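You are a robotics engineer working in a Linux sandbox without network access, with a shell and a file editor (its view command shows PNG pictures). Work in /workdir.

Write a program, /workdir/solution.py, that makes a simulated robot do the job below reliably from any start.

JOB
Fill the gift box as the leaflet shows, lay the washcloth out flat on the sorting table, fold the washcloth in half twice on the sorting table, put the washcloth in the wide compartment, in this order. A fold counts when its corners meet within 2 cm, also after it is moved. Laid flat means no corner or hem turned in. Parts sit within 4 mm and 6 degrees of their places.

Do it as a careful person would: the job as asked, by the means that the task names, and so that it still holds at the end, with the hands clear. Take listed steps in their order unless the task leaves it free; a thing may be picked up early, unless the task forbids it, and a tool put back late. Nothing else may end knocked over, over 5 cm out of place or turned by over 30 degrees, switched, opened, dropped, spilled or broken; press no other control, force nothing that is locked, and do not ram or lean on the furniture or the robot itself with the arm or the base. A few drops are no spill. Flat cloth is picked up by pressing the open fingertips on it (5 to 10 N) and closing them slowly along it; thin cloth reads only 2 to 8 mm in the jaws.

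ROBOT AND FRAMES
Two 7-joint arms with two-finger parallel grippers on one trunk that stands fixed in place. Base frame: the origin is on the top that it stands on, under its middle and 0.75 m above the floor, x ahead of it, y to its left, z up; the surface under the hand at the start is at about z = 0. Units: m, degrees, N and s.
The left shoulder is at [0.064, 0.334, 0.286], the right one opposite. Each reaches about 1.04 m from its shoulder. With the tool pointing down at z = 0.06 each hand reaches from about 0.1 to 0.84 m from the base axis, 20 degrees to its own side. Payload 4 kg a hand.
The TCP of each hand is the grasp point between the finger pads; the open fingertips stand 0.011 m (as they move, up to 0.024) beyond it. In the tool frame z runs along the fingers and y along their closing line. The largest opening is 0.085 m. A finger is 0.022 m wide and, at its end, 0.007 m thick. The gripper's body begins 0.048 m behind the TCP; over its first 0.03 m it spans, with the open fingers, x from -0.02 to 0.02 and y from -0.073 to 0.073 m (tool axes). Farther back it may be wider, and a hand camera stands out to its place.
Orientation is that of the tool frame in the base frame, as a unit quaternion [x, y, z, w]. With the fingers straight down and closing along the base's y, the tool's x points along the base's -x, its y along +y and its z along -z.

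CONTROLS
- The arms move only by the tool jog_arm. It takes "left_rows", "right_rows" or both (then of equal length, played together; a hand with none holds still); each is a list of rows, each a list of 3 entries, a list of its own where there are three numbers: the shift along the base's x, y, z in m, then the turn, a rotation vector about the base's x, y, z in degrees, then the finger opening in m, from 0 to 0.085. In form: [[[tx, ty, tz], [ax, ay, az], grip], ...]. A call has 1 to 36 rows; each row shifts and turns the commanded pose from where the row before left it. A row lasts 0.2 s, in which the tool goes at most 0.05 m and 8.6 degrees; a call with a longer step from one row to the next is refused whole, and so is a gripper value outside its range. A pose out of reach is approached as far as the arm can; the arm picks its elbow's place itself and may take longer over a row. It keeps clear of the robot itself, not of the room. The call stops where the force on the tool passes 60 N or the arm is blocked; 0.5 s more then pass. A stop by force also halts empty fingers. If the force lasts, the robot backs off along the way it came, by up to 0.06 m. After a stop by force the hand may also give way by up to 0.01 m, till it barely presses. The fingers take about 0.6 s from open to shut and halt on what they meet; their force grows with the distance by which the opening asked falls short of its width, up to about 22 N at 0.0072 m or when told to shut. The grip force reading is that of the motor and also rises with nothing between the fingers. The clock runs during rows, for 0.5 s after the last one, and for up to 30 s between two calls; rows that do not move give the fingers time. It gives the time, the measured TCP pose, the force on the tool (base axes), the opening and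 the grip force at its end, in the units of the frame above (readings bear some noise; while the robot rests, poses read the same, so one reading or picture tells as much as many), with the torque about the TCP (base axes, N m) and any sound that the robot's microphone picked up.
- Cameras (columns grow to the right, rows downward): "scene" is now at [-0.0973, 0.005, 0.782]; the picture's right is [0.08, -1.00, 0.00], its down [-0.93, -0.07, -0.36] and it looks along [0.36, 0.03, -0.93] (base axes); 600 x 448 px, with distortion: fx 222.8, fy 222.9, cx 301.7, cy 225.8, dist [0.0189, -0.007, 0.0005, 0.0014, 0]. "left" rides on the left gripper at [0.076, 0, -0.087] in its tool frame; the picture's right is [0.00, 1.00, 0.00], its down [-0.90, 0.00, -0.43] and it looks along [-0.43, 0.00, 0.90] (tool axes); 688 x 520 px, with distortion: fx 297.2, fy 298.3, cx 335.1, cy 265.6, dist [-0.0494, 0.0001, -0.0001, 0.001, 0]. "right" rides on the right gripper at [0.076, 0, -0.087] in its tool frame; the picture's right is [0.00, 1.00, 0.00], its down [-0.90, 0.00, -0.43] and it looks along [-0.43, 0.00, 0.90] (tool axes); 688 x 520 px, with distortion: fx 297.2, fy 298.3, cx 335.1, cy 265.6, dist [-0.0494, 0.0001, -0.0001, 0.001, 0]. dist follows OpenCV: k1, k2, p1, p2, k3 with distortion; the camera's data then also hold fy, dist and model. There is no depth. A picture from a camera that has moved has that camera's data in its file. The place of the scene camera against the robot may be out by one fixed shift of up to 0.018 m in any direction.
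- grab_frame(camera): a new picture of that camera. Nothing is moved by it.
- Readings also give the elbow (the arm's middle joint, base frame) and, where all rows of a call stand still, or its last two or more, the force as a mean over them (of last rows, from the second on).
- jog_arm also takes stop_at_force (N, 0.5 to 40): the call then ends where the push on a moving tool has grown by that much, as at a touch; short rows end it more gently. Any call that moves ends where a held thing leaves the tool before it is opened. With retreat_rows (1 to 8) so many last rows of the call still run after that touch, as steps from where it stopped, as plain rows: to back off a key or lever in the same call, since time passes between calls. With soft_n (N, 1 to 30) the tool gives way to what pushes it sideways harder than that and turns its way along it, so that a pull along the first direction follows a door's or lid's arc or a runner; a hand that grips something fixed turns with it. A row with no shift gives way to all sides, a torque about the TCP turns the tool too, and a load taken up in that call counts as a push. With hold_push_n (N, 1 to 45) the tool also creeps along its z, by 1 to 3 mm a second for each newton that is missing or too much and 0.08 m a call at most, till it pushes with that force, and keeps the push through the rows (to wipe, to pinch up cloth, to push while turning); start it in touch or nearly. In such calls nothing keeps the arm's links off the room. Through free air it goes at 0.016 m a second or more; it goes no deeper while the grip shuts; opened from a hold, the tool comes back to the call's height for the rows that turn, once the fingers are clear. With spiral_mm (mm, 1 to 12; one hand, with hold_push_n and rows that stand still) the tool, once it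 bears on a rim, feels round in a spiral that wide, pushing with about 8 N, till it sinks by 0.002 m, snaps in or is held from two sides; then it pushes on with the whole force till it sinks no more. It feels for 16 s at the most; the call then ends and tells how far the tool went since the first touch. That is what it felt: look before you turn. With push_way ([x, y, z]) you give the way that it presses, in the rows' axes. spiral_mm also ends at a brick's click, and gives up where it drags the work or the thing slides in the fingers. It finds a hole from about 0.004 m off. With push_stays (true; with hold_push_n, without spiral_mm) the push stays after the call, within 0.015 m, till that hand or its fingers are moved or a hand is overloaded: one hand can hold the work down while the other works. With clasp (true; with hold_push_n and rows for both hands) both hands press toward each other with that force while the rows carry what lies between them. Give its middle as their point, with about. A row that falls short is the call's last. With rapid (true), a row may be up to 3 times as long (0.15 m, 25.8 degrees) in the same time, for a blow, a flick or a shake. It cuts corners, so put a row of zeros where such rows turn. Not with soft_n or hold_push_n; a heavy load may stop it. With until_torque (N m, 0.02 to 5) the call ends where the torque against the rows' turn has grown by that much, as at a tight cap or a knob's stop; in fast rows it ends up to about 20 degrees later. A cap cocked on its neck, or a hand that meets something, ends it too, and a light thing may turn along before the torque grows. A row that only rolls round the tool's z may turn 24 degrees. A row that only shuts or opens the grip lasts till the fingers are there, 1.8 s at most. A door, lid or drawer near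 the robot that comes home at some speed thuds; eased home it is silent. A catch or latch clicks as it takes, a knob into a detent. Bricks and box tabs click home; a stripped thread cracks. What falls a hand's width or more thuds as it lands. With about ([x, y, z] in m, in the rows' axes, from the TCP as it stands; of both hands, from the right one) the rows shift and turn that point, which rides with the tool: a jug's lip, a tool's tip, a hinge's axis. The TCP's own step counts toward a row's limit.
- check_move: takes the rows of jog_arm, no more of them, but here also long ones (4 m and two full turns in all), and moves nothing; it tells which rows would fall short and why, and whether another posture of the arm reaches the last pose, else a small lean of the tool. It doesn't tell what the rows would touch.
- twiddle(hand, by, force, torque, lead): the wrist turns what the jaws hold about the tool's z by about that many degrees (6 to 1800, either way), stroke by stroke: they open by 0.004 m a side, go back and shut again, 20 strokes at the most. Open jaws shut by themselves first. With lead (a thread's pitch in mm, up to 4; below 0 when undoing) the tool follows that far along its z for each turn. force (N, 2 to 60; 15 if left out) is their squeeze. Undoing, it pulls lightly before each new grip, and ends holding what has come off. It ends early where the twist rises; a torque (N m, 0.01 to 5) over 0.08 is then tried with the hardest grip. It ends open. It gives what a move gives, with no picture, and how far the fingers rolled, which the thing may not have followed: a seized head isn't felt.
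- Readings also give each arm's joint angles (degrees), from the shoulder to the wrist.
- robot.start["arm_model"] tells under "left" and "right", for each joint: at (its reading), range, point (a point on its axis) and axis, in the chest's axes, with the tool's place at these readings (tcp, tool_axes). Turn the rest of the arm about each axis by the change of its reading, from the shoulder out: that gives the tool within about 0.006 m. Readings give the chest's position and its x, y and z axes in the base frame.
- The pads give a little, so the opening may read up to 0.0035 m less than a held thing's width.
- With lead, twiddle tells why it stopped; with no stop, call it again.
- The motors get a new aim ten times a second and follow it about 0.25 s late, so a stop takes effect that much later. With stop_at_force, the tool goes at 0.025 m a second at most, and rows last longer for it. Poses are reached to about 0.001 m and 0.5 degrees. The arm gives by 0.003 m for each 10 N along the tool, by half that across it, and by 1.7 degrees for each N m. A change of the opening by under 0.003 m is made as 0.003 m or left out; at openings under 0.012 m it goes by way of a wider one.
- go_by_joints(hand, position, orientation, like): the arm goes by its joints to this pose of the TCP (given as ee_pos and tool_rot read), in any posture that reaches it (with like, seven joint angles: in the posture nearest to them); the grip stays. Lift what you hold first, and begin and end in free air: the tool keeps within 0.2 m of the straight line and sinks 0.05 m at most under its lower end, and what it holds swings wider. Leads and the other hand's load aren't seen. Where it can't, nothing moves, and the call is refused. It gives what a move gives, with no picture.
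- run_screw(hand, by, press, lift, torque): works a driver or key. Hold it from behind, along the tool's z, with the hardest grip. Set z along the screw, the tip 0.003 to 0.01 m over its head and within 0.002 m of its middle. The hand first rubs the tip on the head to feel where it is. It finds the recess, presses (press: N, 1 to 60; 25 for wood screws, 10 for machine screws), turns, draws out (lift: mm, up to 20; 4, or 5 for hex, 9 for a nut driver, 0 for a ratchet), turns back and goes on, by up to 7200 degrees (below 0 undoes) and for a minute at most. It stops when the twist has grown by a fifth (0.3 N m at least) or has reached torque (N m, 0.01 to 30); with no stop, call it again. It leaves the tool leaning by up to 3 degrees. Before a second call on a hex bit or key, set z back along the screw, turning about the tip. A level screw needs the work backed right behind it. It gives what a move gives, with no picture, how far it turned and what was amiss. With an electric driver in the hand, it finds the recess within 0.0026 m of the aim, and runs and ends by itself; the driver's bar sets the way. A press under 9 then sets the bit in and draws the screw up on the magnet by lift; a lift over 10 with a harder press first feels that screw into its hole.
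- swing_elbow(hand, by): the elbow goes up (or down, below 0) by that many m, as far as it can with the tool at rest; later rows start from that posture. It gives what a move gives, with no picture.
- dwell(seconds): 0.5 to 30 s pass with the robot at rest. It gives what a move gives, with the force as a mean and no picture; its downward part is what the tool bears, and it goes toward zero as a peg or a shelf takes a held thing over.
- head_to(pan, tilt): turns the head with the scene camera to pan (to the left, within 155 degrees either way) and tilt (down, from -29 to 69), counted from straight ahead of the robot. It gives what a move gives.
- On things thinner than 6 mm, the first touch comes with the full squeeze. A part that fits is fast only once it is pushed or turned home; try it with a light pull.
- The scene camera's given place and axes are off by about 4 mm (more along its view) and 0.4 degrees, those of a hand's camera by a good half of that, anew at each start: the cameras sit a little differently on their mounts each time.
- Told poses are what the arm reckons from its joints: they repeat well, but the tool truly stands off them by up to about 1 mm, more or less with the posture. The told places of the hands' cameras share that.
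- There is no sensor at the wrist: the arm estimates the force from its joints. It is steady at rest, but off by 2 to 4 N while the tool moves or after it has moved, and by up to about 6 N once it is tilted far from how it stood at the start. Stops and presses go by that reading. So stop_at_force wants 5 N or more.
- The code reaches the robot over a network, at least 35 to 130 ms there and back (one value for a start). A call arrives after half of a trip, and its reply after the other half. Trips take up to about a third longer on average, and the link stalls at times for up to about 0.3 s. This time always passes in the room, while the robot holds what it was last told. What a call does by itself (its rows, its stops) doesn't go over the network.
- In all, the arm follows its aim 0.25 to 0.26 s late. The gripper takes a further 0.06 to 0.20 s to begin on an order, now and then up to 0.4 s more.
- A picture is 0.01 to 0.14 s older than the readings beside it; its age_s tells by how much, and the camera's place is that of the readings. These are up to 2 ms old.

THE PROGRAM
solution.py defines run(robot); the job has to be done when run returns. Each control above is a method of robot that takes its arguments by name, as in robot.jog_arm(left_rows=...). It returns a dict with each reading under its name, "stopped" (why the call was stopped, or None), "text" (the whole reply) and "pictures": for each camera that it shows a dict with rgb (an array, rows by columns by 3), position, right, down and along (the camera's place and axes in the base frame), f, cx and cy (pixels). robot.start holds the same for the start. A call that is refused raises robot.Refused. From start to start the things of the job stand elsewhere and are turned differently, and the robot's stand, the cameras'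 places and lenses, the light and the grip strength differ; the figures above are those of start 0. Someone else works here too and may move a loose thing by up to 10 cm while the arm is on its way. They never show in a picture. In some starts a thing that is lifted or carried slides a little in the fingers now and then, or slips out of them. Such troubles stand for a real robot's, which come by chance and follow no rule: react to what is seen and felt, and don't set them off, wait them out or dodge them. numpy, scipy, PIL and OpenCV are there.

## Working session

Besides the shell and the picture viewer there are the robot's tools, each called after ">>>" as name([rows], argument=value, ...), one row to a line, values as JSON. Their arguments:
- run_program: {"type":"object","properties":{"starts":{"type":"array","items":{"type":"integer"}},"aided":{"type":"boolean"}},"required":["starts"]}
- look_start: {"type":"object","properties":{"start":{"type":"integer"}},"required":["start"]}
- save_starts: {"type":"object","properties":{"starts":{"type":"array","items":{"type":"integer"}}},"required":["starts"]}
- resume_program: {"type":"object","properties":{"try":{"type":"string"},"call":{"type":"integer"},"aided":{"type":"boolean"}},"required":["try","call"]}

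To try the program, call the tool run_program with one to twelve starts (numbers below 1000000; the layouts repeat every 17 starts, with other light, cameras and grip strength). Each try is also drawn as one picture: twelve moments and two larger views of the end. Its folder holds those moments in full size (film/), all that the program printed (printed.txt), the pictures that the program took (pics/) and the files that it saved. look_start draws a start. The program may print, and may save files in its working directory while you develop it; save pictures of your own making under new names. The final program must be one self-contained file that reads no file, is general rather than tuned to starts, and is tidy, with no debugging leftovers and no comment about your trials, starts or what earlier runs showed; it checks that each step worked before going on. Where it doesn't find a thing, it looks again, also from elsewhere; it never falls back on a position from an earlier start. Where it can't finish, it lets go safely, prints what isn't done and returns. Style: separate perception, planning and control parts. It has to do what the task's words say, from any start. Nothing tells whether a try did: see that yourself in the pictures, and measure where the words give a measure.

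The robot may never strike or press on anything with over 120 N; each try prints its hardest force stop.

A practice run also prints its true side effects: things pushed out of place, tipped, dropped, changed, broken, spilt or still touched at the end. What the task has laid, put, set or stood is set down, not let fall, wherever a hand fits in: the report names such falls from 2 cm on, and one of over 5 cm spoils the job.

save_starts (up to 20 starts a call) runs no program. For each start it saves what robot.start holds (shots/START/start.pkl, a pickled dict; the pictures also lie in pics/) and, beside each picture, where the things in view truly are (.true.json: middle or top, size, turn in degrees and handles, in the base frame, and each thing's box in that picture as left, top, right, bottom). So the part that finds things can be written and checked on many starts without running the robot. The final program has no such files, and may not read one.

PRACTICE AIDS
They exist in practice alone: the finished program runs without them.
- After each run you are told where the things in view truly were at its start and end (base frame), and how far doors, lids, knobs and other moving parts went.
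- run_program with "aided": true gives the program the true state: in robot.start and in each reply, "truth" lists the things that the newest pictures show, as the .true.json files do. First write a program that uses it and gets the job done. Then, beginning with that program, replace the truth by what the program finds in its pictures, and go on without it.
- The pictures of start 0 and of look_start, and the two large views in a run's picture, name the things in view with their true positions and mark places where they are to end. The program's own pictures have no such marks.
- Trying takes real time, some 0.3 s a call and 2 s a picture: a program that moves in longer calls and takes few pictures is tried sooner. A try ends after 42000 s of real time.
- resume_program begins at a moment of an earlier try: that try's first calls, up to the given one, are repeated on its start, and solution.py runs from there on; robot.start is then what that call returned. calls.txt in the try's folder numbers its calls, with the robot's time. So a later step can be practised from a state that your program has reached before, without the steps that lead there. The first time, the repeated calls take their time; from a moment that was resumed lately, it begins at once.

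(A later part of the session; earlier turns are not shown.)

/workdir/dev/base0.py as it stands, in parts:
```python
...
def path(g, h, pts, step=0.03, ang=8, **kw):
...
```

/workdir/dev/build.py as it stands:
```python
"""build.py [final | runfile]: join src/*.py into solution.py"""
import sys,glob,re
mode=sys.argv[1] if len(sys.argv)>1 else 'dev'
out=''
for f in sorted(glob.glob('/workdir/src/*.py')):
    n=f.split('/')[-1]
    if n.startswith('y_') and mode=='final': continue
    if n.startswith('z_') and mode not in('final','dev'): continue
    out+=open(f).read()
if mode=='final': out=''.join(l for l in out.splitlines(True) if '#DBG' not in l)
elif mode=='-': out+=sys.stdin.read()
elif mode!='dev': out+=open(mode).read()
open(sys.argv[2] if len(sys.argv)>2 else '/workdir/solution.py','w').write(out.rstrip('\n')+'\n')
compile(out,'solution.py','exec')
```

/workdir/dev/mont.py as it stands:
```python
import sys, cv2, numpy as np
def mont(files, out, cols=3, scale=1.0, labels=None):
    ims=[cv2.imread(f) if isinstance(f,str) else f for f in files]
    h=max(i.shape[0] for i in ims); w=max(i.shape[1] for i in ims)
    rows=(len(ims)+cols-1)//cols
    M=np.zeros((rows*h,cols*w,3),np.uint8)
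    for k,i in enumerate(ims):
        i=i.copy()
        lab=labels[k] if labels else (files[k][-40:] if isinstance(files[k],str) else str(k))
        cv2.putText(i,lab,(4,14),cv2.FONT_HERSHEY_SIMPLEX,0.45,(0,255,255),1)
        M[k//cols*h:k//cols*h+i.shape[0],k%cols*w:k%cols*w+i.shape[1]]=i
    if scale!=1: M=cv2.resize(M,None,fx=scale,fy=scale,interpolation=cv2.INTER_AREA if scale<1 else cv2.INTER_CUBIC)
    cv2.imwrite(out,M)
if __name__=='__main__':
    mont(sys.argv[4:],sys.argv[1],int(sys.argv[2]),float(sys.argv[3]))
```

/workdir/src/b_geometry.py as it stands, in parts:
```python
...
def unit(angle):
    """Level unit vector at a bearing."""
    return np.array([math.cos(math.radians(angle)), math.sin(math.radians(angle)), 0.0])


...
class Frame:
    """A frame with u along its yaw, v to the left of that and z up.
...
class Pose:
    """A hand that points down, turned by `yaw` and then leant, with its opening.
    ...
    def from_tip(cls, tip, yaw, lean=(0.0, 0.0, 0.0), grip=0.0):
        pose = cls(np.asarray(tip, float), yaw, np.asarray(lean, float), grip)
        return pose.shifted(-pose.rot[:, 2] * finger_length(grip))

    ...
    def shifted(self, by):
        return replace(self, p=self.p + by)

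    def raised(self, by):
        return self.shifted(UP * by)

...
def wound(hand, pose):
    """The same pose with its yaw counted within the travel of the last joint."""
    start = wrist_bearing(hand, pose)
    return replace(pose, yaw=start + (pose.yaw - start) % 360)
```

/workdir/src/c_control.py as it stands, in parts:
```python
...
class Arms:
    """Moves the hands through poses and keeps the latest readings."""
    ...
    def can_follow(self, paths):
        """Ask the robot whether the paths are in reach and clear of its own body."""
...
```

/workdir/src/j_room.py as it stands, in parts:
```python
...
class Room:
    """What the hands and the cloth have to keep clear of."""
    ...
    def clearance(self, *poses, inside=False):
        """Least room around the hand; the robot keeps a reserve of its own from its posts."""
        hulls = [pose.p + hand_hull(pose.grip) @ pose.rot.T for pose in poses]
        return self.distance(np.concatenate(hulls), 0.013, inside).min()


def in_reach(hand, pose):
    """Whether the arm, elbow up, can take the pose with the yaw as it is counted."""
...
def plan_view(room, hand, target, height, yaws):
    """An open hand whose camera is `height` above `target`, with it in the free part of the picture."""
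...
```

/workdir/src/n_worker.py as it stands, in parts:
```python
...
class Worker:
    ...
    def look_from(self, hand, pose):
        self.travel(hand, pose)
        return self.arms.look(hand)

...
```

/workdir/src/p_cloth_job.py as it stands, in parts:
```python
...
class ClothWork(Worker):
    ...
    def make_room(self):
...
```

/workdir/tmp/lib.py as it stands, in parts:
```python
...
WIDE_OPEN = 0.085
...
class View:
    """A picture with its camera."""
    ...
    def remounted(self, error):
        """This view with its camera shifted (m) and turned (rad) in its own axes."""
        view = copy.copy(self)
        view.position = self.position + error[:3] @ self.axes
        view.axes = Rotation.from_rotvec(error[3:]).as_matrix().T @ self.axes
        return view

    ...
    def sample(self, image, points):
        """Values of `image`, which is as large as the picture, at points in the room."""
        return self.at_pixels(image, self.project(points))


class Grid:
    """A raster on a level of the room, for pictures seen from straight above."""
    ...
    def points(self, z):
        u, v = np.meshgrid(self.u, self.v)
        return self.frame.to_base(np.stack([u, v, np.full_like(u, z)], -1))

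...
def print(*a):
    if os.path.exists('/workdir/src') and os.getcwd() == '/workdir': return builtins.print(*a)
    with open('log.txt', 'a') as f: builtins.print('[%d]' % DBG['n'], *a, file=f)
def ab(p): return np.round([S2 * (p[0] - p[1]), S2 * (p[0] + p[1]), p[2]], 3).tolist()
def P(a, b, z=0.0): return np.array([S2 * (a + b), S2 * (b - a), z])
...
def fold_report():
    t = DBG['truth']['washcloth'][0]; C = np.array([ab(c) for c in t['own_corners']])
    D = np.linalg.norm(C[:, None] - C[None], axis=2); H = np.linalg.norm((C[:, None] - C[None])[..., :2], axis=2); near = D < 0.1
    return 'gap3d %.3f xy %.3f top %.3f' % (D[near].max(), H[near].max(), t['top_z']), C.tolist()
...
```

```bash
cd /workdir && cat runs/048_start113/log.txt runs/049_start113/log.txt | cut -c1-330; ls runs/049_start113
```

```text
[0] {'z': 0.04, 'inset': 0.046, 'end': 0, 'depth': 0.05, 'lean': 20}
[0]   strip [0.216, -0.031, 0.0] [0.028 0.023 0.027]
[0] lane [0.361, 0.106, 0.0] -6 spread [0.244, 0.001, 0.0] 4
[1]   FOLD rect [0.2787 0.134 ] area 0.0356 ('gap3d 0.022 xy 0.015 top 0.020', [[0.095, -0.023, 0.014], [0.101, -0.019, 0.007], [0.368, 0.01, 0.003], [0.354, 0.006, 0.02]])
[2]   pinched left z 0.0058 op 0.0066 gf 24.9 lean [-8.  6.  0.] c3:50mm
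[3]    lower left [0.193, -0.013, 0.004] expected [0.189, -0.01, 0.0] flaw 0.3 c0:11mm
[3] Pose(p=array([ 0.19158064, -0.13973351,  0.064     ]), yaw=50.91717633225587, lean=array([0., 0., 0.]), grip=0)
[4] held ('gap3d 0.065 xy 0.057 top 0.070', [[0.203, -0.016, 0.014], [0.209, -0.013, 0.008], [0.257, 0.002, 0.045], [0.221, -0.006, 0.063]])
[5]   FOLD rect [0.1432 0.137 ] area 0.0181 ('gap3d 0.026 xy 0.017 top 0.034', [[0.204, -0.017, 0.009], [0.209, -0.013, 0.004], [0.202, -0.011, 0.029], [0.192, -0.013, 0.008]])
[5] room 0.04122519623466096
[6]   pinched left z 0.0138 op 0.0097 gf 42.3 lean [ 15. -13.   0.] c1:65mm
[7] pinched ('gap3d 0.055 xy 0.034 top 0.058', [[0.218, -0.007, 0.018], [0.219, -0.003, 0.012], [0.248, -0.001, 0.058], [0.214, 0.001, 0.015]]) [0.244, 0.041, 0.013]
[8] up 0.0094 ('gap3d 0.060 xy 0.043 top 0.224', [[0.296, -0.005, 0.19], [0.288, 0.009, 0.183], [0.331, 0.004, 0.224], [0.292, 0.004, 0.187]]) [0.319, 0.045, 0.179]
[11]   STOWED gap3d 0.027 xy 0.017 top 0.046 [[-0.064, -0.016, 0.016], [-0.054, -0.014, 0.013], [-0.059, -0.012, 0.039], [-0.071, -0.01, 0.016]]
[0] {'z': 0.03, 'inset': 0.036, 'end': 25, 'depth': 0.045, 'lean': 28}
[0]   strip [0.216, -0.031, 0.0] [0.028 0.023 0.027]
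[0] lane [0.361, 0.106, 0.0] -6 spread [0.244, 0.001, 0.0] 4
[1]   FOLD rect [0.2787 0.134 ] area 0.0356 ('gap3d 0.022 xy 0.015 top 0.020', [[0.095, -0.023, 0.014], [0.101, -0.019, 0.007], [0.368, 0.01, 0.003], [0.354, 0.006, 0.02]])
[2]   pinched left z 0.0058 op 0.0062 gf 26.4 lean [-8.  6.  0.] c3:51mm
[3]    lower left [0.195, -0.015, 0.004] expected [0.189, -0.01, 0.0] flaw 0.3 c0:11mm
[3] Pose(p=array([ 0.17587973, -0.12989424,  0.05175139]), yaw=50.91370028902602, lean=array([ 19.40492973, -15.76225562,   0.        ]), grip=0)
[4] held ('gap3d 0.055 xy 0.048 top 0.056', [[0.205, -0.018, 0.014], [0.211, -0.016, 0.008], [0.249, 0.001, 0.04], [0.205, -0.008, 0.044]])
[5]   FOLD rect [0.1452 0.1366] area 0.0180 ('gap3d 0.026 xy 0.016 top 0.035', [[0.204, -0.019, 0.009], [0.21, -0.016, 0.004], [0.205, -0.013, 0.029], [0.194, -0.016, 0.009]])
[5] room 0.0023743118201823427
[6]   pinched left z 0.0178 op 0.0074 gf 32.7 lean [ 21. -19.   0.] c2:64mm
[7] pinched ('gap3d 0.044 xy 0.020 top 0.049', [[0.221, -0.007, 0.011], [0.226, -0.008, 0.008], [0.235, -0.009, 0.049], [0.218, 0.001, 0.01]]) [0.242, 0.039, 0.021]
[8] up 0.0074 ('gap3d 0.063 xy 0.044 top 0.216', [[0.291, -0.001, 0.181], [0.277, 0.006, 0.171], [0.32, -0.003, 0.216], [0.289, 0.008, 0.181]]) [0.316, 0.043, 0.185]
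[11]   STOWED gap3d 0.024 xy 0.019 top 0.052 [[-0.066, -0.008, 0.013], [-0.056, -0.015, 0.013], [-0.061, -0.008, 0.036], [-0.072, -0.006, 0.016]]
calls.txt
film
film.png
log.txt
o001.jpg
o002.jpg
o003.jpg
o005.jpg
o006.jpg
pics
printed.txt
solution.py
v001.pkl
v001.png
v002.pkl
v002.png
v003.pkl
v003.png
v004.pkl
v004.png
v005.pkl
v005.png
v006.pkl
v006.png
v007.pkl
v007.png
v008.pkl
v008.png
v009.pkl
v009.png
v010.pkl
v010.png
v011.pkl
v011.png
```

>>> resume_program(try="046_start113", call=114, aided=true)

```text
start 113: the program ran to its end; ended at 270 s after 29 calls; force stops 0; side effects: none; picture: runs/050_start113/film.png
truly, at the start (base frame, m): long strip middle [0.566, -0.481, 0.028], turned -45.0 degrees; short strip middle [0.495, -0.552, 0.028], turned -45.0 degrees; short strip middle [0.53, -0.516, 0.028], turned -45.0 degrees; pink jar middle [0.453, -0.598, 0.04], turned -7.0 degrees; yellow jar middle [0.453, -0.704, 0.04], turned -57.0 degrees; green jar middle [0.4, -0.544, 0.04], turned -32.0 degrees; purple jar middle [0.346, -0.598, 0.04], turned -107.0 degrees; orange jar middle [0.525, -0.655, 0.04], turned -140.0 degrees; blue jar middle [0.4, -0.651, 0.04], turned -82.0 degrees; washcloth middle [0.112, -0.118, 0.021], its own corners [[0.148, -0.15, 0.003], [0.105, -0.043, 0.007], [0.041, -0.136, 0.032], [0.122, -0.224, 0.003]], 28% lying open; sorting table top [0.362, -0.189, 0.0], turned -45.0 degrees; wide compartment top [0.365, -0.381, 0.01], turned -45.0 degrees; gift leaflet middle [0.394, -0.023, 0.133], turned -41.0 degrees; gift box middle [0.327, -0.419, 0.031], turned -45.0 degrees
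truly, at the end (base frame, m): long strip middle [0.566, -0.481, 0.028], turned -45.0 degrees; short strip middle [0.495, -0.552, 0.028], turned -45.0 degrees; short strip middle [0.53, -0.516, 0.028], turned -45.0 degrees; pink jar middle [0.453, -0.598, 0.04], turned -7.0 degrees; yellow jar middle [0.453, -0.704, 0.04], turned -57.0 degrees; green jar middle [0.4, -0.544, 0.04], turned -32.0 degrees; purple jar middle [0.346, -0.598, 0.04], turned -107.0 degrees; orange jar middle [0.525, -0.655, 0.04], turned -140.0 degrees; blue jar middle [0.4, -0.651, 0.04], turned -82.0 degrees; washcloth middle [0.36, -0.388, 0.022], its own corners [[0.269, -0.373, 0.013], [0.279, -0.387, 0.014], [0.277, -0.377, 0.036], [0.27, -0.366, 0.017]], 27% lying open; sorting table top [0.362, -0.189, 0.0], turned -45.0 degrees; wide compartment top [0.365, -0.38, 0.01], turned -45.0 degrees; gift box middle [0.327, -0.418, 0.031], turned -45.0 degrees; gift board middle [0.407, -0.499, 0.01], turned -45.0 degrees; gift leaflet middle [0.394, -0.023, 0.133], turned -41.0 degrees; right drawer of the table middle [0.451, -0.525, -0.095], slid to 0.0 (shut 0.0, open 0.31)
truly, parts that move: left drawer of the table slides from 0 (shut) to 310 (open) mm: 0 at the start, 0 to 0 on the way, 0 at the end; right drawer of the table slides from 0 (shut) to 310 (open) mm: 0 at the start, 0 to 0 on the way, 0 at the end
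```

```bash
cd /workdir && cat runs/050_start113/log.txt | cut -c1-330; python3 dev/mont.py tmp/m.jpg 3 0.8 runs/049_start113/v001.png runs/049_start113/v004.png runs/049_start113/v005.png runs/049_start113/v007.png runs/049_start113/v010.png runs/049_start113/v011.png
```

```text
[0] {'z': 0.042, 'inset': 0.044, 'end': 20, 'depth': 0.05, 'lean': 25}
[0]   strip [0.216, -0.031, 0.0] [0.028 0.023 0.027]
[0] lane [0.361, 0.106, 0.0] -6 spread [0.244, 0.001, 0.0] 4
[1]   FOLD rect [0.2789 0.1343] area 0.0357 ('gap3d 0.022 xy 0.015 top 0.020', [[0.095, -0.023, 0.014], [0.101, -0.019, 0.007], [0.368, 0.01, 0.003], [0.354, 0.006, 0.02]])
[2]   pinched left z 0.0057 op 0.0062 gf 27.3 lean [-8.  6.  0.] c3:50mm
[3]    lower left [0.194, -0.012, 0.004] expected [0.189, -0.01, 0.0] flaw 0.2 c0:11mm
[3] Pose(p=array([ 0.18462788, -0.13366463,  0.06455262]), yaw=50.95982994516035, lean=array([ 15.53409108, -12.59730186,   0.        ]), grip=0)
[4] held ('gap3d 0.063 xy 0.051 top 0.070', [[0.204, -0.016, 0.014], [0.21, -0.013, 0.008], [0.252, 0.001, 0.051], [0.212, -0.004, 0.057]])
[5]   FOLD rect [0.1438 0.1378] area 0.0181 ('gap3d 0.025 xy 0.016 top 0.035', [[0.204, -0.017, 0.009], [0.21, -0.013, 0.004], [0.204, -0.011, 0.028], [0.194, -0.012, 0.008]])
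[5] room 0.01956166546824152
[6]   pinched left z 0.0171 op 0.009 gf 42.2 lean [ 19. -16.   0.] c1:67mm
[7] pinched ('gap3d 0.051 xy 0.032 top 0.060', [[0.22, -0.005, 0.022], [0.226, -0.004, 0.018], [0.25, -0.001, 0.06], [0.218, 0.003, 0.021]]) [0.247, 0.042, 0.018]
[8] up 0.0086 ('gap3d 0.054 xy 0.041 top 0.220', [[0.298, -0.001, 0.186], [0.302, -0.001, 0.179], [0.336, 0.006, 0.22], [0.295, 0.006, 0.186]]) [0.32, 0.048, 0.18]
[11]   STOWED gap3d 0.025 xy 0.022 top 0.046 [[-0.074, -0.008, 0.013], [-0.057, -0.011, 0.014], [-0.065, -0.006, 0.036], [-0.078, -0.003, 0.017]]
```

View /workdir/tmp/m.jpg

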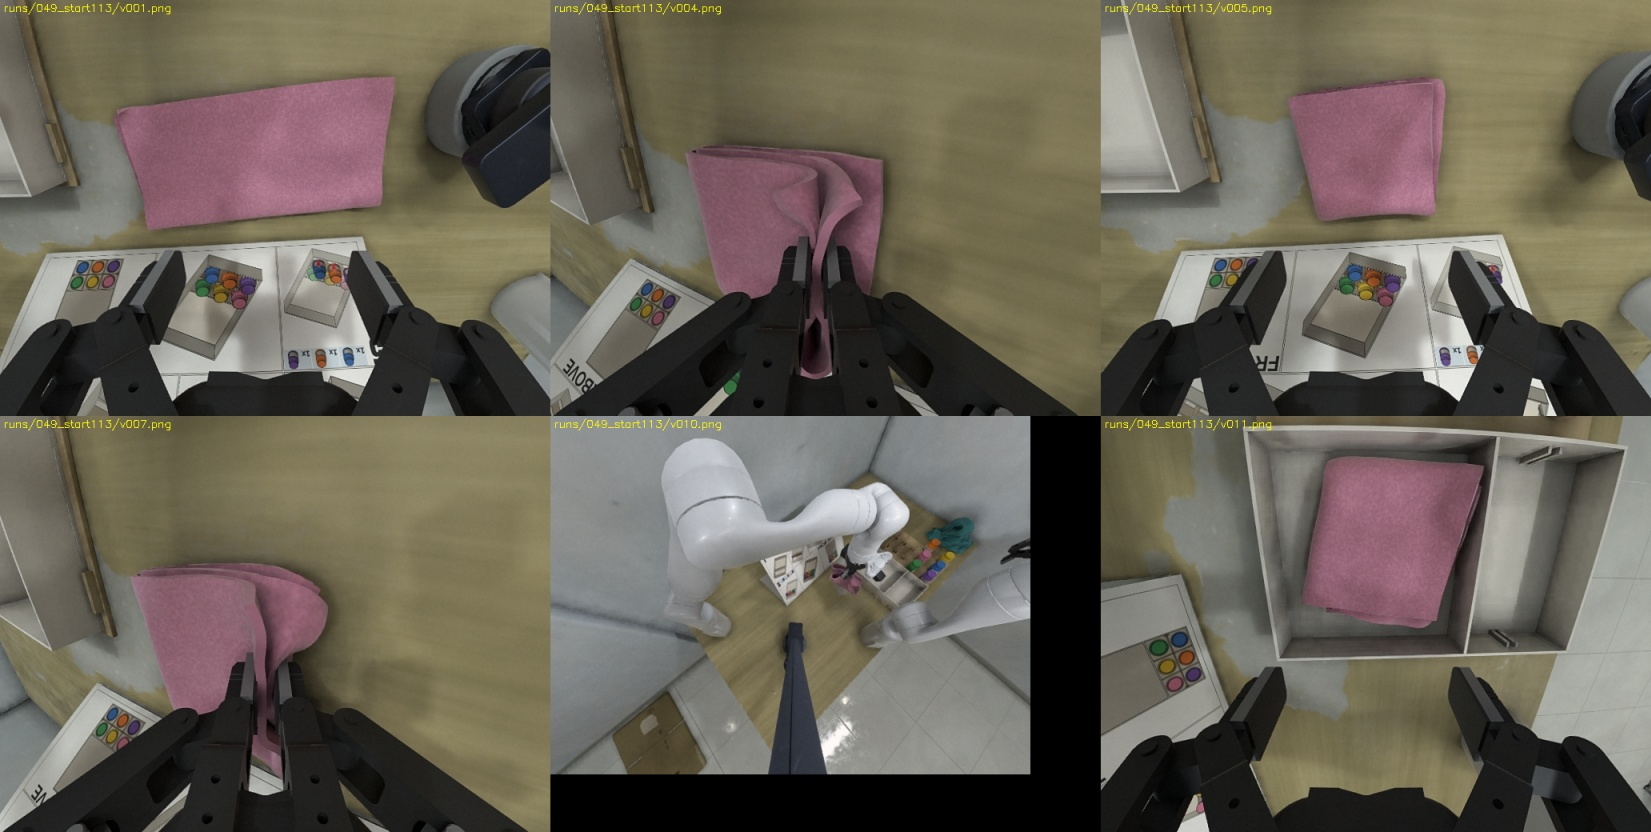

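```bash
cd /workdir && for s in 113 114 115 116 117 118 119 120; do echo == $s; grep -E "flat True|FOLD|STOWED" runs/046_start$s/log.txt | cut -c1-260; done; sed -n 90,130p runs/046_start113/calls.txt | cut -c1-150
```

```text
== 113
[20] survey t 197.6 area 1.02 flat True ('open 1.00 top 0.014', [[0.111, 0.112, 0.014], [0.133, -0.147, 0.007], [0.4, -0.125, 0.003], [0.366, 0.138, 0.003]])
[25]   FOLD rect [0.2781 0.1338] area 0.0355 ('gap3d 0.022 xy 0.015 top 0.020', [[0.095, -0.023, 0.014], [0.101, -0.019, 0.007], [0.368, 0.01, 0.003], [0.354, 0.006, 0.02]])
[28]   FOLD rect [0.1431 0.1343] area 0.0180 ('gap3d 0.028 xy 0.017 top 0.035', [[0.204, -0.016, 0.009], [0.209, -0.013, 0.004], [0.203, -0.011, 0.031], [0.192, -0.016, 0.009]])
[30]   STOWED ('gap3d 0.025 xy 0.017 top 0.048', [[0.45, -0.076, 0.017], [0.46, -0.077, 0.014], [0.458, -0.071, 0.038], [0.445, -0.069, 0.018]]) [[-0.076, -0.012, 0.017], [-0.066, -0.013, 0.014], [-0.068, -0.007, 0.038], [-0.081, -0.005, 0.018]]
== 114
[19] survey t 174.6 area 1.02 flat True ('open 1.00 top 0.013', [[0.115, -0.115, 0.003], [0.146, 0.15, 0.009], [0.404, 0.118, 0.013], [0.381, -0.145, 0.003]])
[24]   FOLD rect [0.2753 0.1326] area 0.0349 ('gap3d 0.015 xy 0.008 top 0.020', [[0.096, 0.003, 0.003], [0.094, 0.011, 0.016], [0.351, -0.03, 0.011], [0.359, -0.031, 0.003]])
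[27]   FOLD rect [0.1421 0.1365] area 0.0179 ('gap3d 0.027 xy 0.019 top 0.043', [[0.194, -0.007, 0.003], [0.194, 0.001, 0.01], [0.187, 0.011, 0.017], [0.198, 0.001, 0.028]])
[29]   STOWED ('gap3d 0.062 xy 0.062 top 0.042', [[0.506, -0.095, 0.013], [0.455, -0.067, 0.013], [0.45, -0.068, 0.019], [0.462, -0.072, 0.027]]) [[-0.022, -0.03, 0.013], [-0.074, -0.002, 0.013], [-0.079, -0.003, 0.019], [-0.066, -0.007, 0.027]]
== 115
[33] survey t 332.9 area 1.02 flat True ('open 1.00 top 0.015', [[0.356, 0.169, 0.003], [0.097, 0.127, 0.015], [0.136, -0.132, 0.003], [0.4, -0.089, 0.01]])
[34] survey t 337.6 area 1.02 flat True ('open 1.00 top 0.015', [[0.356, 0.169, 0.003], [0.097, 0.127, 0.015], [0.136, -0.132, 0.003], [0.4, -0.089, 0.01]])
[35] survey t 341.6 area 1.02 flat True ('open 1.00 top 0.015', [[0.356, 0.169, 0.003], [0.097, 0.127, 0.015], [0.136, -0.132, 0.003], [0.4, -0.089, 0.01]])
== 116
[33] survey t 318.8 area 1.02 flat True ('open 1.00 top 0.017', [[0.374, -0.138, 0.003], [0.107, -0.104, 0.003], [0.139, 0.152, 0.017], [0.4, 0.127, 0.003]])
[38]   FOLD rect [0.2743 0.1358] area 0.0352 ('gap3d 0.029 xy 0.019 top 0.025', [[0.344, -0.021, 0.003], [0.076, -0.006, 0.003], [0.07, -0.001, 0.009], [0.325, -0.023, 0.025]])
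[41]   FOLD rect [0.1398 0.1338] area 0.0175 ('gap3d 0.023 xy 0.009 top 0.032', [[0.177, -0.011, 0.025], [0.182, -0.014, 0.003], [0.177, -0.007, 0.008], [0.173, -0.013, 0.004]])
[43]   STOWED ('gap3d 0.072 xy 0.072 top 0.048', [[0.459, -0.07, 0.025], [0.513, -0.092, 0.013], [0.453, -0.052, 0.013], [0.459, -0.073, 0.013]]) [[-0.069, -0.005, 0.025], [-0.015, -0.027, 0.013], [-0.075, 0.013, 0.013], [-0.069, -0.008, 0.013]]
== 117
[37] survey t 387.3 area 1.03 flat True ('open 1.00 top 0.011', [[0.104, 0.136, 0.011], [0.105, -0.127, 0.007], [0.373, -0.125, 0.003], [0.366, 0.139, 0.003]])
[42]   FOLD rect [0.2742 0.1322] area 0.0347 ('gap3d 0.022 xy 0.012 top 0.021', [[0.106, -0.034, 0.015], [0.106, -0.037, 0.009], [0.373, -0.026, 0.003], [0.363, -0.019, 0.021]])
[45]   FOLD rect [0.1408 0.1365] area 0.0178 ('gap3d 0.027 xy 0.017 top 0.037', [[0.214, -0.032, 0.012], [0.214, -0.034, 0.007], [0.219, -0.033, 0.03], [0.205, -0.024, 0.009]])
[47]   STOWED ('gap3d 0.025 xy 0.019 top 0.057', [[0.455, -0.076, 0.021], [0.459, -0.081, 0.017], [0.47, -0.076, 0.039], [0.452, -0.069, 0.023]]) [[-0.072, -0.011, 0.021], [-0.069, -0.016, 0.017], [-0.058, -0.011, 0.039], [-0.076, -0.003, 0.023]]
== 118
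[17] survey t 153.3 area 1.01 flat True ('open 1.00 top 0.010', [[0.122, 0.176, 0.008], [0.074, -0.079, 0.01], [0.337, -0.128, 0.003], [0.377, 0.134, 0.009]])
[22]   FOLD rect [0.2737 0.1369] area 0.0353 ('gap3d 0.024 xy 0.021 top 0.019', [[0.076, -0.005, 0.018], [0.081, -0.012, 0.009], [0.347, -0.013, 0.003], [0.332, -0.028, 0.014]])
[25]   FOLD rect [0.1413 0.1407] area 0.0183 ('gap3d 0.037 xy 0.031 top 0.037', [[0.173, -0.021, 0.008], [0.177, -0.03, 0.008], [0.167, -0.001, 0.029], [0.153, -0.013, 0.009]])
[27]   STOWED ('gap3d 0.060 xy 0.060 top 0.044', [[0.464, -0.076, 0.013], [0.51, -0.093, 0.02], [0.459, -0.064, 0.03], [0.452, -0.077, 0.019]]) [[-0.063, -0.011, 0.013], [-0.017, -0.027, 0.02], [-0.068, 0.001, 0.03], [-0.075, -0.011, 0.019]]
== 119
[33] survey t 339.5 area 1.02 flat True ('open 1.00 top 0.016', [[0.128, -0.141, 0.003], [0.1, 0.123, 0.01], [0.355, 0.148, 0.016], [0.395, -0.11, 0.003]])
== 120
[20] survey t 166.4 area 1.00 flat True ('open 0.98 top 0.014', [[0.125, -0.115, 0.005], [0.392, -0.11, 0.005], [0.391, 0.149, 0.003], [0.13, 0.146, 0.014]])
90 183.3 s dwell
91 187.8 s jog_arm
92 189.4 s jog_arm
93 193.8 s jog_arm
94 195.7 s swing_elbow
95 197.6 s jog_arm
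96 197.7 s grab_frame
97 202.0 s jog_arm
98 202.1 s grab_frame
99 203.2 s jog_arm
100 204.9 s jog_arm
101 206.9 s jog_arm
102 211.1 s jog_arm
103 211.2 s grab_frame
104 213.0 s jog_arm
105 214.7 s jog_arm
106 217.2 s jog_arm
107 219.8 s jog_arm
108 219.9 s grab_frame
109 220.1 s grab_frame
110 223.5 s jog_arm
111 225.0 s jog_arm
112 228.8 s jog_arm
113 231.5 s jog_arm
114 231.6 s grab_frame
115 233.8 s jog_arm
116 233.9 s grab_frame
117 235.1 s jog_arm
118 236.8 s jog_arm
119 238.8 s jog_arm
120 241.1 s jog_arm
121 241.2 s grab_frame
122 245.3 s jog_arm
123 246.7 s jog_arm
124 247.9 s jog_arm
125 248.0 s grab_frame
126 249.5 s jog_arm
127 249.6 s grab_frame
128 250.8 s jog_arm
129 252.9 s jog_arm
130 254.9 s jog_arm
```

```bash
cd /workdir && cat > tmp/e10.py <<'EOF'


def setup113(robot):
    arms, room = Arms(robot), Room()
    arms.mount["left"] = np.array([1.23e-03, 6.4e-04, 4.4e-05, -2.57e-03, -3.73e-03, 9.99e-03])
    room.box = Frame(np.array([0.327, -0.419, 0]), -45)
    room.leaflet = Frame(np.array([0.394, -0.023, 0]) - unit(49) * 0.0965, -41)
    w = ClothWork(arms, room); w.make_room()
    return arms, room, w

def stereo(w, target, yaw):
    base = plan_view(w.room, "left", target, 0.17, [yaw])
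    for shift in ((0, 0), (0.035, 0), (-0.035, 0), (0, 0.03)):
        w.look_from("left", base.shifted(P(*shift)))
    print("stereo", ab(target), fold_report())

def run(robot):
    arms, room, w = setup113(robot)
    stereo(w, P(0.255, 0.04), 45)
    for yaw, lean, tip in ((-20 + 360 - 45, 45, P(0.19, 0.05, 0.06)), (45, 45, P(0.25, -0.01, 0.06)), (10, 45, P(0.2, -0.01, 0.06))):
        for l in (55, 45, 35, 25):
            pose = wound("left", Pose.from_tip(tip, yaw, unit(yaw) * l, WIDE_OPEN))
            print(yaw, l, in_reach("left", pose), room.clearance(pose))
            if in_reach("left", pose) and room.clearance(pose) > 0.008 and arms.can_follow({"left": [pose.raised(0.1), pose]}):
                try: w.look_from("left", pose)
                except Failed as e: print(e)
                break
EOF
python3 dev/build.py tmp/e10.py
cat > dev/sweep.py <<'EOF'
"""sweep.py run first n a b out: height map by plane sweep"""
import sys,pickle,cv2,numpy as np
sys.path.insert(0,'/workdir'); import solution as S
def load(run,k):
    d=pickle.load(open(f'/workdir/runs/{run}/v{k:03d}.pkl','rb')); d['rgb']=cv2.imread(f'/workdir/runs/{run}/v{k:03d}.png')[:,:,::-1]
    return S.View(d).remounted(d['mount']),d
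def hmap(run,first,n,a,b,half=0.11):
    vs=[load(run,k)[0] for k in range(first,first+n)]
    g=S.Grid(S.Frame(S.P(a,b),-45),(-half,half),(-half,half),0.0005)
    ims=[]
    for v in vs:
        x=v.rgb.astype(np.float32).mean(2); ims.append(cv2.GaussianBlur(x,(0,0),0.7)-cv2.GaussianBlur(x,(0,0),3))
    zs=np.arange(-0.004,0.056,0.001); sc=[]
    for z in zs:
        p=g.points(z); s=[v.sample(i,p)*v.sample(v.past_fingers,p) for v,i in zip(vs,ims)]
        B=lambda x:cv2.GaussianBlur(x,(0,0),6)
        sc.append(B(sum(s)**2)/(B(sum(x*x for x in s))+1e-3))
    H=zs[np.argmax(sc,0)]
    return g,H,vs
if __name__=='__main__':
    run,first,n,a,b=sys.argv[1],int(sys.argv[2]),int(sys.argv[3]),float(sys.argv[4]),float(sys.argv[5])
    g,H,vs=hmap(run,first,n,a,b)
    im=cv2.applyColorMap(np.clip(H/0.045*255,0,255).astype(np.uint8),cv2.COLORMAP_JET)[::-1]
    cv2.imwrite(sys.argv[6],cv2.resize(im,None,fx=1.3,fy=1.3))
    np.set_printoptions(linewidth=200); print(np.round((g.u[::20]+a)*1000).astype(int))
    for r in range(len(g.v)-1,0,-30): print(round((g.v[r]+b)*1000),np.round(H[r,::20]*1000).astype(int))
EOF
```

```text
(no output)
```

>>> resume_program(try="046_start113", call=125, aided=true)

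```text
start 113: the program ran to its end; ended at 265 s after 17 calls; force stops 0; side effects: none; picture: runs/051_start113/film.png
truly, at the start (base frame, m): long strip middle [0.566, -0.481, 0.028], turned -45.0 degrees; short strip middle [0.495, -0.552, 0.028], turned -45.0 degrees; short strip middle [0.53, -0.516, 0.028], turned -45.0 degrees; pink jar middle [0.453, -0.598, 0.04], turned -7.0 degrees; yellow jar middle [0.453, -0.704, 0.04], turned -57.0 degrees; green jar middle [0.4, -0.544, 0.04], turned -32.0 degrees; purple jar middle [0.346, -0.598, 0.04], turned -107.0 degrees; orange jar middle [0.525, -0.655, 0.04], turned -140.0 degrees; blue jar middle [0.4, -0.651, 0.04], turned -82.0 degrees; washcloth middle [0.112, -0.118, 0.021], its own corners [[0.148, -0.15, 0.003], [0.105, -0.043, 0.007], [0.041, -0.136, 0.032], [0.122, -0.224, 0.003]], 28% lying open; sorting table top [0.362, -0.189, 0.0], turned -45.0 degrees; wide compartment top [0.365, -0.381, 0.01], turned -45.0 degrees; gift leaflet middle [0.394, -0.023, 0.133], turned -41.0 degrees; gift box middle [0.327, -0.419, 0.031], turned -45.0 degrees
truly, at the end (base frame, m): long strip middle [0.566, -0.481, 0.028], turned -45.0 degrees; short strip middle [0.495, -0.552, 0.028], turned -45.0 degrees; short strip middle [0.53, -0.516, 0.028], turned -45.0 degrees; pink jar middle [0.453, -0.598, 0.04], turned -7.0 degrees; yellow jar middle [0.453, -0.704, 0.04], turned -57.0 degrees; green jar middle [0.4, -0.544, 0.04], turned -32.0 degrees; purple jar middle [0.346, -0.598, 0.04], turned -107.0 degrees; orange jar middle [0.525, -0.655, 0.04], turned -140.0 degrees; blue jar middle [0.4, -0.651, 0.04], turned -82.0 degrees; washcloth middle [0.221, -0.148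, 0.013], its own corners [[0.133, -0.155, 0.009], [0.139, -0.157, 0.004], [0.136, -0.151, 0.031], [0.125, -0.147, 0.009]], 27% lying open; sorting table top [0.362, -0.189, 0.0], turned -45.0 degrees; wide compartment top [0.365, -0.381, 0.01], turned -45.0 degrees; left drawer of the table middle [0.027, -0.1, -0.095], slid to 0.0 (shut 0.0, open 0.31); gift leaflet middle [0.394, -0.023, 0.133], turned -41.0 degrees; gift box middle [0.327, -0.419, 0.031], turned -45.0 degrees; gift board middle [0.407, -0.499, 0.01], turned -45.0 degrees
truly, parts that move: left drawer of the table slides from 0 (shut) to 310 (open) mm: 0 at the start, 0 to 0 on the way, 0 at the end
```

```bash
cd /workdir && cut -c1-200 runs/051_start113/log.txt; python3 dev/sweep.py 051_start113 1 4 0.26 0.05 tmp/a.png; ls runs/051_start113/v*.png; python3 dev/mont.py tmp/m.jpg 2 1.0 tmp/a.png $(ls runs/051_start113/v00[5-7].png)
```

```text
[0]   strip [0.216, -0.031, 0.0] [0.028 0.023 0.027]
[0] lane [0.361, 0.106, 0.0] -6 spread [0.244, 0.001, 0.0] 4
[4] stereo [0.255, 0.04, 0.0] ('gap3d 0.028 xy 0.017 top 0.035', [[0.204, -0.016, 0.009], [0.209, -0.013, 0.004], [0.203, -0.011, 0.031], [0.192, -0.016, 0.009]])
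[4] 295 55 False 0.006214865622836279
[4] 295 45 False 0.01162322074668223
[4] 295 35 True 0.026015245137100722
[5] 45 55 True -0.04994380974402179
[5] 45 45 True -0.0520374419255404
[5] 45 35 True -0.04712323502553338
[5] 45 25 True -0.027691916282126285
[5] 10 55 True 0.03828938295615493
[5]    check: left hand would fall short: row 5, 7, 8, 9, 10, 11, 12, 13, 14, 15, 16 (row 5: the arm would meet the robot's body; short by 0.007 m and 5.0 degrees; another posture of the arm reaches t
[5] 10 45 True 0.0403071366832769
[5]    check: left hand would fall short: row 7 (row 7: the arm would meet the robot's body; short by 0.009 m and 6.0 degrees; another posture of the arm reaches the last pose)
[5] 10 35 True 0.043505218097192294
[5]    check: left hand would fall short: row 9 (row 9: the arm would meet the robot's body; short by 0.005 m and 3.0 degrees; another posture of the arm reaches the last pose)
[5] 10 25 True 0.04811244043191153
[150 160 170 180 190 200 210 220 230 240 250 260 270 280 290 300 310 320 330 340 350 360]
160 [ 4  9 -4 -4 -4  6  9  9  9 10 10 11 12 12 14 14 15  8 -4 -4 -4 -4]
145 [-4 -2 -4  5  3 17 18  4  1  1  1  1  4  5  6  8  8  6  4 -1 -4  0]
130 [-4 -2  0 28 27 18 19 19 18 17 16 15 15 52 52 23 22 21 13  7 -3 -4]
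115 [ 4  7  2  6 11 32 30 28 26 25 25 25 25 26 26 26 27 21 20 14  2  1]
100 [ 0 33 34 36 36 36 34 31 29 28 28 28 29 31 32 32 32 23 22 10  3  3]
85 [ 5  2  2 14 28 27 25 23 22 22 22 22 22 24 25 28 30 25 23 -4  5  3]
70 [49 48  3 16 18 24 23 22 21 21 21 21 21 22 23 26 30 28 23 48  5  2]
55 [ 4  1  5 16 19 29 25 22 21 21 21 21 21 22 24 27 31 29 23 19 47  4]
40 [ 0  2 38 16 18 29 31 22 21 21 22 21 21 22 24 27 30 31 24 21  2  0]
25 [-1  2  6 15 16 29 30 22 21 21 21 21 21 22 24 27 30 31 26 19  9  3]
10 [ 0  2  5 16 17 27 27 23 22 22 22 23 22 23 27 30 31 31 25 23 -3  4]
-5 [43  1 45 15 16 13 32 39 48 48 50 54 25 55 29 29 32 32 27 24 32  3]
-20 [29  8 26  8 11 13 17  7  6  7 -2 -4  1  0  1  0 -1 -4 20  9  0 15]
-35 [-4 -4  4 -3 -4 15  6  3  0 11  9  1 -2 -3  6 -4  2 -3 -3 -1 -2  1]
-50 [-4 -4 -4 -4 -4 -4 -4 -4 -4 -4 -4 -4 -4 -3 -4 -4 -4 -4 -4 -4 -4 -4]
runs/051_start113/v001.png
runs/051_start113/v002.png
runs/051_start113/v003.png
runs/051_start113/v004.png
runs/051_start113/v005.png
runs/051_start113/v006.png
```

View /workdir/tmp/m.jpg

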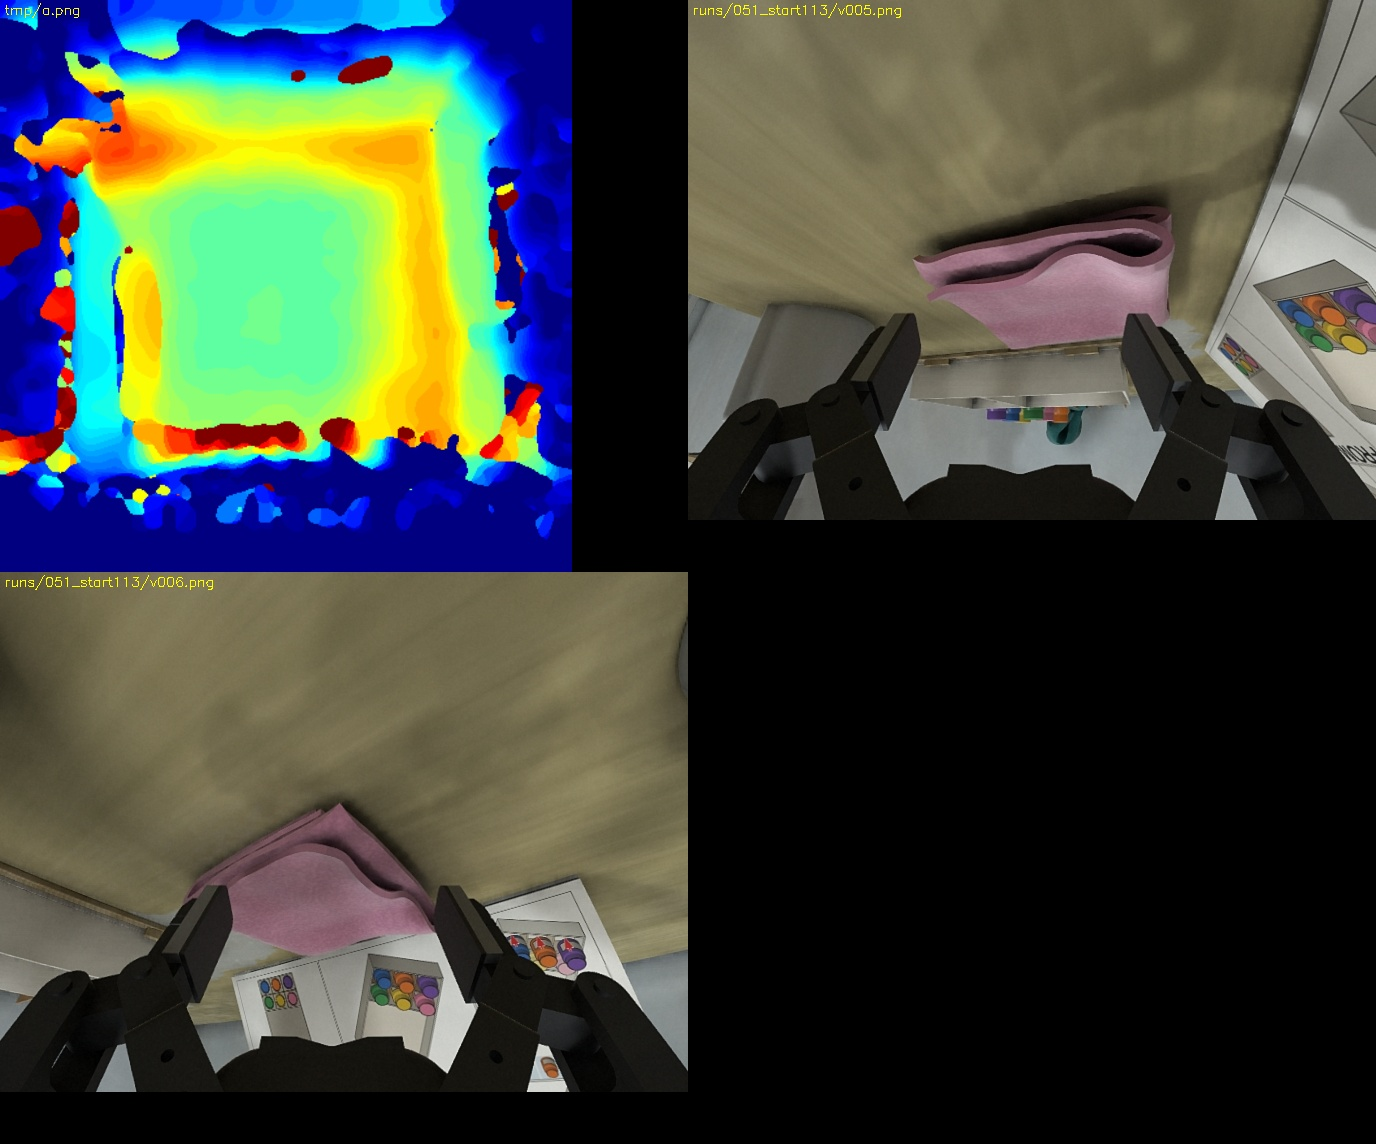

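```bash
cd /workdir && grep -h "pinched" runs/046_start*/log.txt | awk '{print $3,$7,$NF}' | python3 -c "
import sys,collections
d=collections.defaultdict(list)
for l in sys.stdin:
    h,o,c=l.split(); mm=int(c.split(':')[1][:-2]) if ':' in c else 99
    d[h,'corner' if mm<32 else 'edge'].append(round(float(o)*1e3,1))
for k,v in d.items(): print(k,sorted(v))"; grep -E "pinched|lower|tips|FOLD|flat True" runs/046_start11[3468]/log.txt runs/046_start117/log.txt -h | grep -A6 "flat True" | cut -c1-140; python3 dev/mont.py tmp/m.jpg 4 0.6 runs/046_start113/v02[34].png runs/046_start114/v02[23].png runs/046_start116/v03[67].png runs/046_start118/v02[01].png
```

```text
('left', 'corner') [0.0, 0.0, 0.0, 2.0, 2.3, 2.3, 2.3, 2.3, 2.4, 2.4, 2.6, 2.8, 2.8, 2.8, 2.8, 2.9, 3.1, 3.2, 3.2, 3.5, 3.5, 3.5, 3.6, 3.6, 3.6, 3.8, 4.0, 4.0, 4.0, 4.0, 4.0, 4.3, 4.3, 4.4, 4.4, 4.4, 4.5, 4.5, 4.8, 4.8, 4.8, 4.8, 4.8, 5.1, 5.1, 5.2, 5.2, 5.2, 5.6, 5.6, 5.7, 5.7, 6.0, 6.1, 6.1, 6.4, 6.4, 6.4, 6.4, 6.4, 6.7, 6.8]
('right', 'edge') [3.2, 3.9, 4.0, 4.1, 4.4, 4.5, 4.5, 4.8, 5.2, 5.2, 5.7, 6.1, 6.1, 6.4, 6.4, 6.6, 6.7, 6.7, 6.8]
('right', 'corner') [2.0, 2.3, 2.6, 2.7, 2.7, 2.7, 2.8, 2.8, 3.6, 3.8, 4.0, 4.0, 4.1, 4.7, 4.8, 4.8, 4.8, 5.2, 5.2, 5.6, 5.6, 6.1, 6.1, 6.4, 6.7, 6.7, 6.7, 7.2, 7.7, 7.7]
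('left', 'edge') [2.8, 2.8, 2.8, 3.2, 4.4, 4.8, 5.2, 5.6, 6.0, 6.0, 6.0, 6.1, 6.4, 6.6, 6.6, 6.8, 6.8, 6.9, 7.6, 7.6, 8.0, 8.0, 9.6, 12.0, 13.7]
[20] survey t 197.6 area 1.02 flat True ('open 1.00 top 0.014', [[0.111, 0.112, 0.014], [0.133, -0.147, 0.007], [0.4, -0.125, 0.003], [0.366
[21]   pinched left z 0.0051 op 0.0023 gf 44.5 lean [0. 0. 0.] c0:26mm
[22]   pinched right z 0.0040 op 0.0027 gf 45.0 lean [ 0. -0.  0.] c3:26mm
[23]    lower left [0.099, -0.021, 0.004] expected [0.086, -0.038, 0.0] flaw 0.1 c1:3mm
[24]    lower right [0.364, 0.003, 0.004] expected [0.349, -0.022, 0.0] flaw 0.2 c2:4mm
[24]   tips [[0.102, 0.001, 0.015], [0.338, 0.021, 0.015]]
[25]   FOLD rect [0.2781 0.1338] area 0.0355 ('gap3d 0.022 xy 0.015 top 0.020', [[0.095, -0.023, 0.014], [0.101, -0.019, 0.007], [0.368, 0.0
--
[19] survey t 174.6 area 1.02 flat True ('open 1.00 top 0.013', [[0.115, -0.115, 0.003], [0.146, 0.15, 0.009], [0.404, 0.118, 0.013], [0.381
[20]   pinched left z 0.0050 op 0.0057 gf 4.3 lean [ 0. -0.  0.] c1:28mm
[21]   pinched right z 0.0048 op 0.0027 gf 25.1 lean [-0.  0.  0.] c2:23mm
[22]    lower left [0.094, 0.003, 0.004] expected [0.084, -0.004, 0.0] flaw 0.3 c0:1mm
[23]    lower right [0.359, -0.032, 0.004] expected [0.346, -0.039, 0.0] flaw 0.3 c3:1mm
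[23]   tips [[0.103, 0.023, 0.015], [0.337, -0.008, 0.016]]
[24]   FOLD rect [0.2753 0.1326] area 0.0349 ('gap3d 0.015 xy 0.008 top 0.020', [[0.096, 0.003, 0.003], [0.094, 0.011, 0.016], [0.351, -0.03
--
[33] survey t 318.8 area 1.02 flat True ('open 1.00 top 0.017', [[0.374, -0.138, 0.003], [0.107, -0.104, 0.003], [0.139, 0.152, 0.017], [0.4
[34]   pinched left z 0.0048 op 0.0036 gf 6.5 lean [0. 0. 0.] c2:28mm
[35]   pinched right z 0.0045 op 0.0052 gf 4.4 lean [-0.  0.  0.] c3:24mm
[36]    lower left [0.077, -0.001, 0.004] expected [0.082, -0.016, 0.0] flaw 0.3 c1:0mm
[37]    lower right [0.344, -0.031, 0.004] expected [0.345, -0.041, 0.0] flaw 0.3 c0:1mm
[37]   tips [[0.085, 0.018, 0.016], [0.319, -0.007, 0.016]]
[38]   FOLD rect [0.2743 0.1358] area 0.0352 ('gap3d 0.029 xy 0.019 top 0.025', [[0.344, -0.021, 0.003], [0.076, -0.006, 0.003], [0.07, -0.0
--
[17] survey t 153.3 area 1.01 flat True ('open 1.00 top 0.010', [[0.122, 0.176, 0.008], [0.074, -0.079, 0.01], [0.337, -0.128, 0.003], [0.37
[18]   pinched left z 0.0048 op 0.0023 gf 41.7 lean [ 0. -0.  0.] c0:28mm
[19]   pinched right z 0.0045 op 0.0036 gf 41.8 lean [-0.  0.  0.] c3:25mm
[20]    lower left [0.077, -0.013, 0.004] expected [0.082, -0.025, 0.0] flaw 0.2 c1:5mm
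[21]    lower right [0.345, -0.03, 0.004] expected [0.345, -0.041, 0.0] flaw 0.3 c2:2mm
[21]   tips [[0.085, 0.01, 0.016], [0.32, -0.007, 0.015]]
[22]   FOLD rect [0.2737 0.1369] area 0.0353 ('gap3d 0.024 xy 0.021 top 0.019', [[0.076, -0.005, 0.018], [0.081, -0.012, 0.009], [0.347, -0.
--
[37] survey t 387.3 area 1.03 flat True ('open 1.00 top 0.011', [[0.104, 0.136, 0.011], [0.105, -0.127, 0.007], [0.373, -0.125, 0.003], [0.3
[38]   pinched left z 0.0043 op 0.0036 gf 4.2 lean [ 0. -0.  0.] c0:29mm
[39]   pinched right z 0.0048 op 0.0048 gf 6.9 lean [ 0. -0.  0.] c3:25mm
[40]    lower left [0.106, -0.042, 0.004] expected [0.084, -0.034, 0.0] flaw 0.2 c1:3mm
[41]    lower right [0.372, -0.026, 0.004] expected [0.348, -0.033, 0.0] flaw 0.4 c2:1mm
[41]   tips [[0.109, -0.021, 0.015], [0.346, -0.008, 0.015]]
[42]   FOLD rect [0.2742 0.1322] area 0.0347 ('gap3d 0.022 xy 0.012 top 0.021', [[0.106, -0.034, 0.015], [0.106, -0.037, 0.009], [0.373, -0.
```

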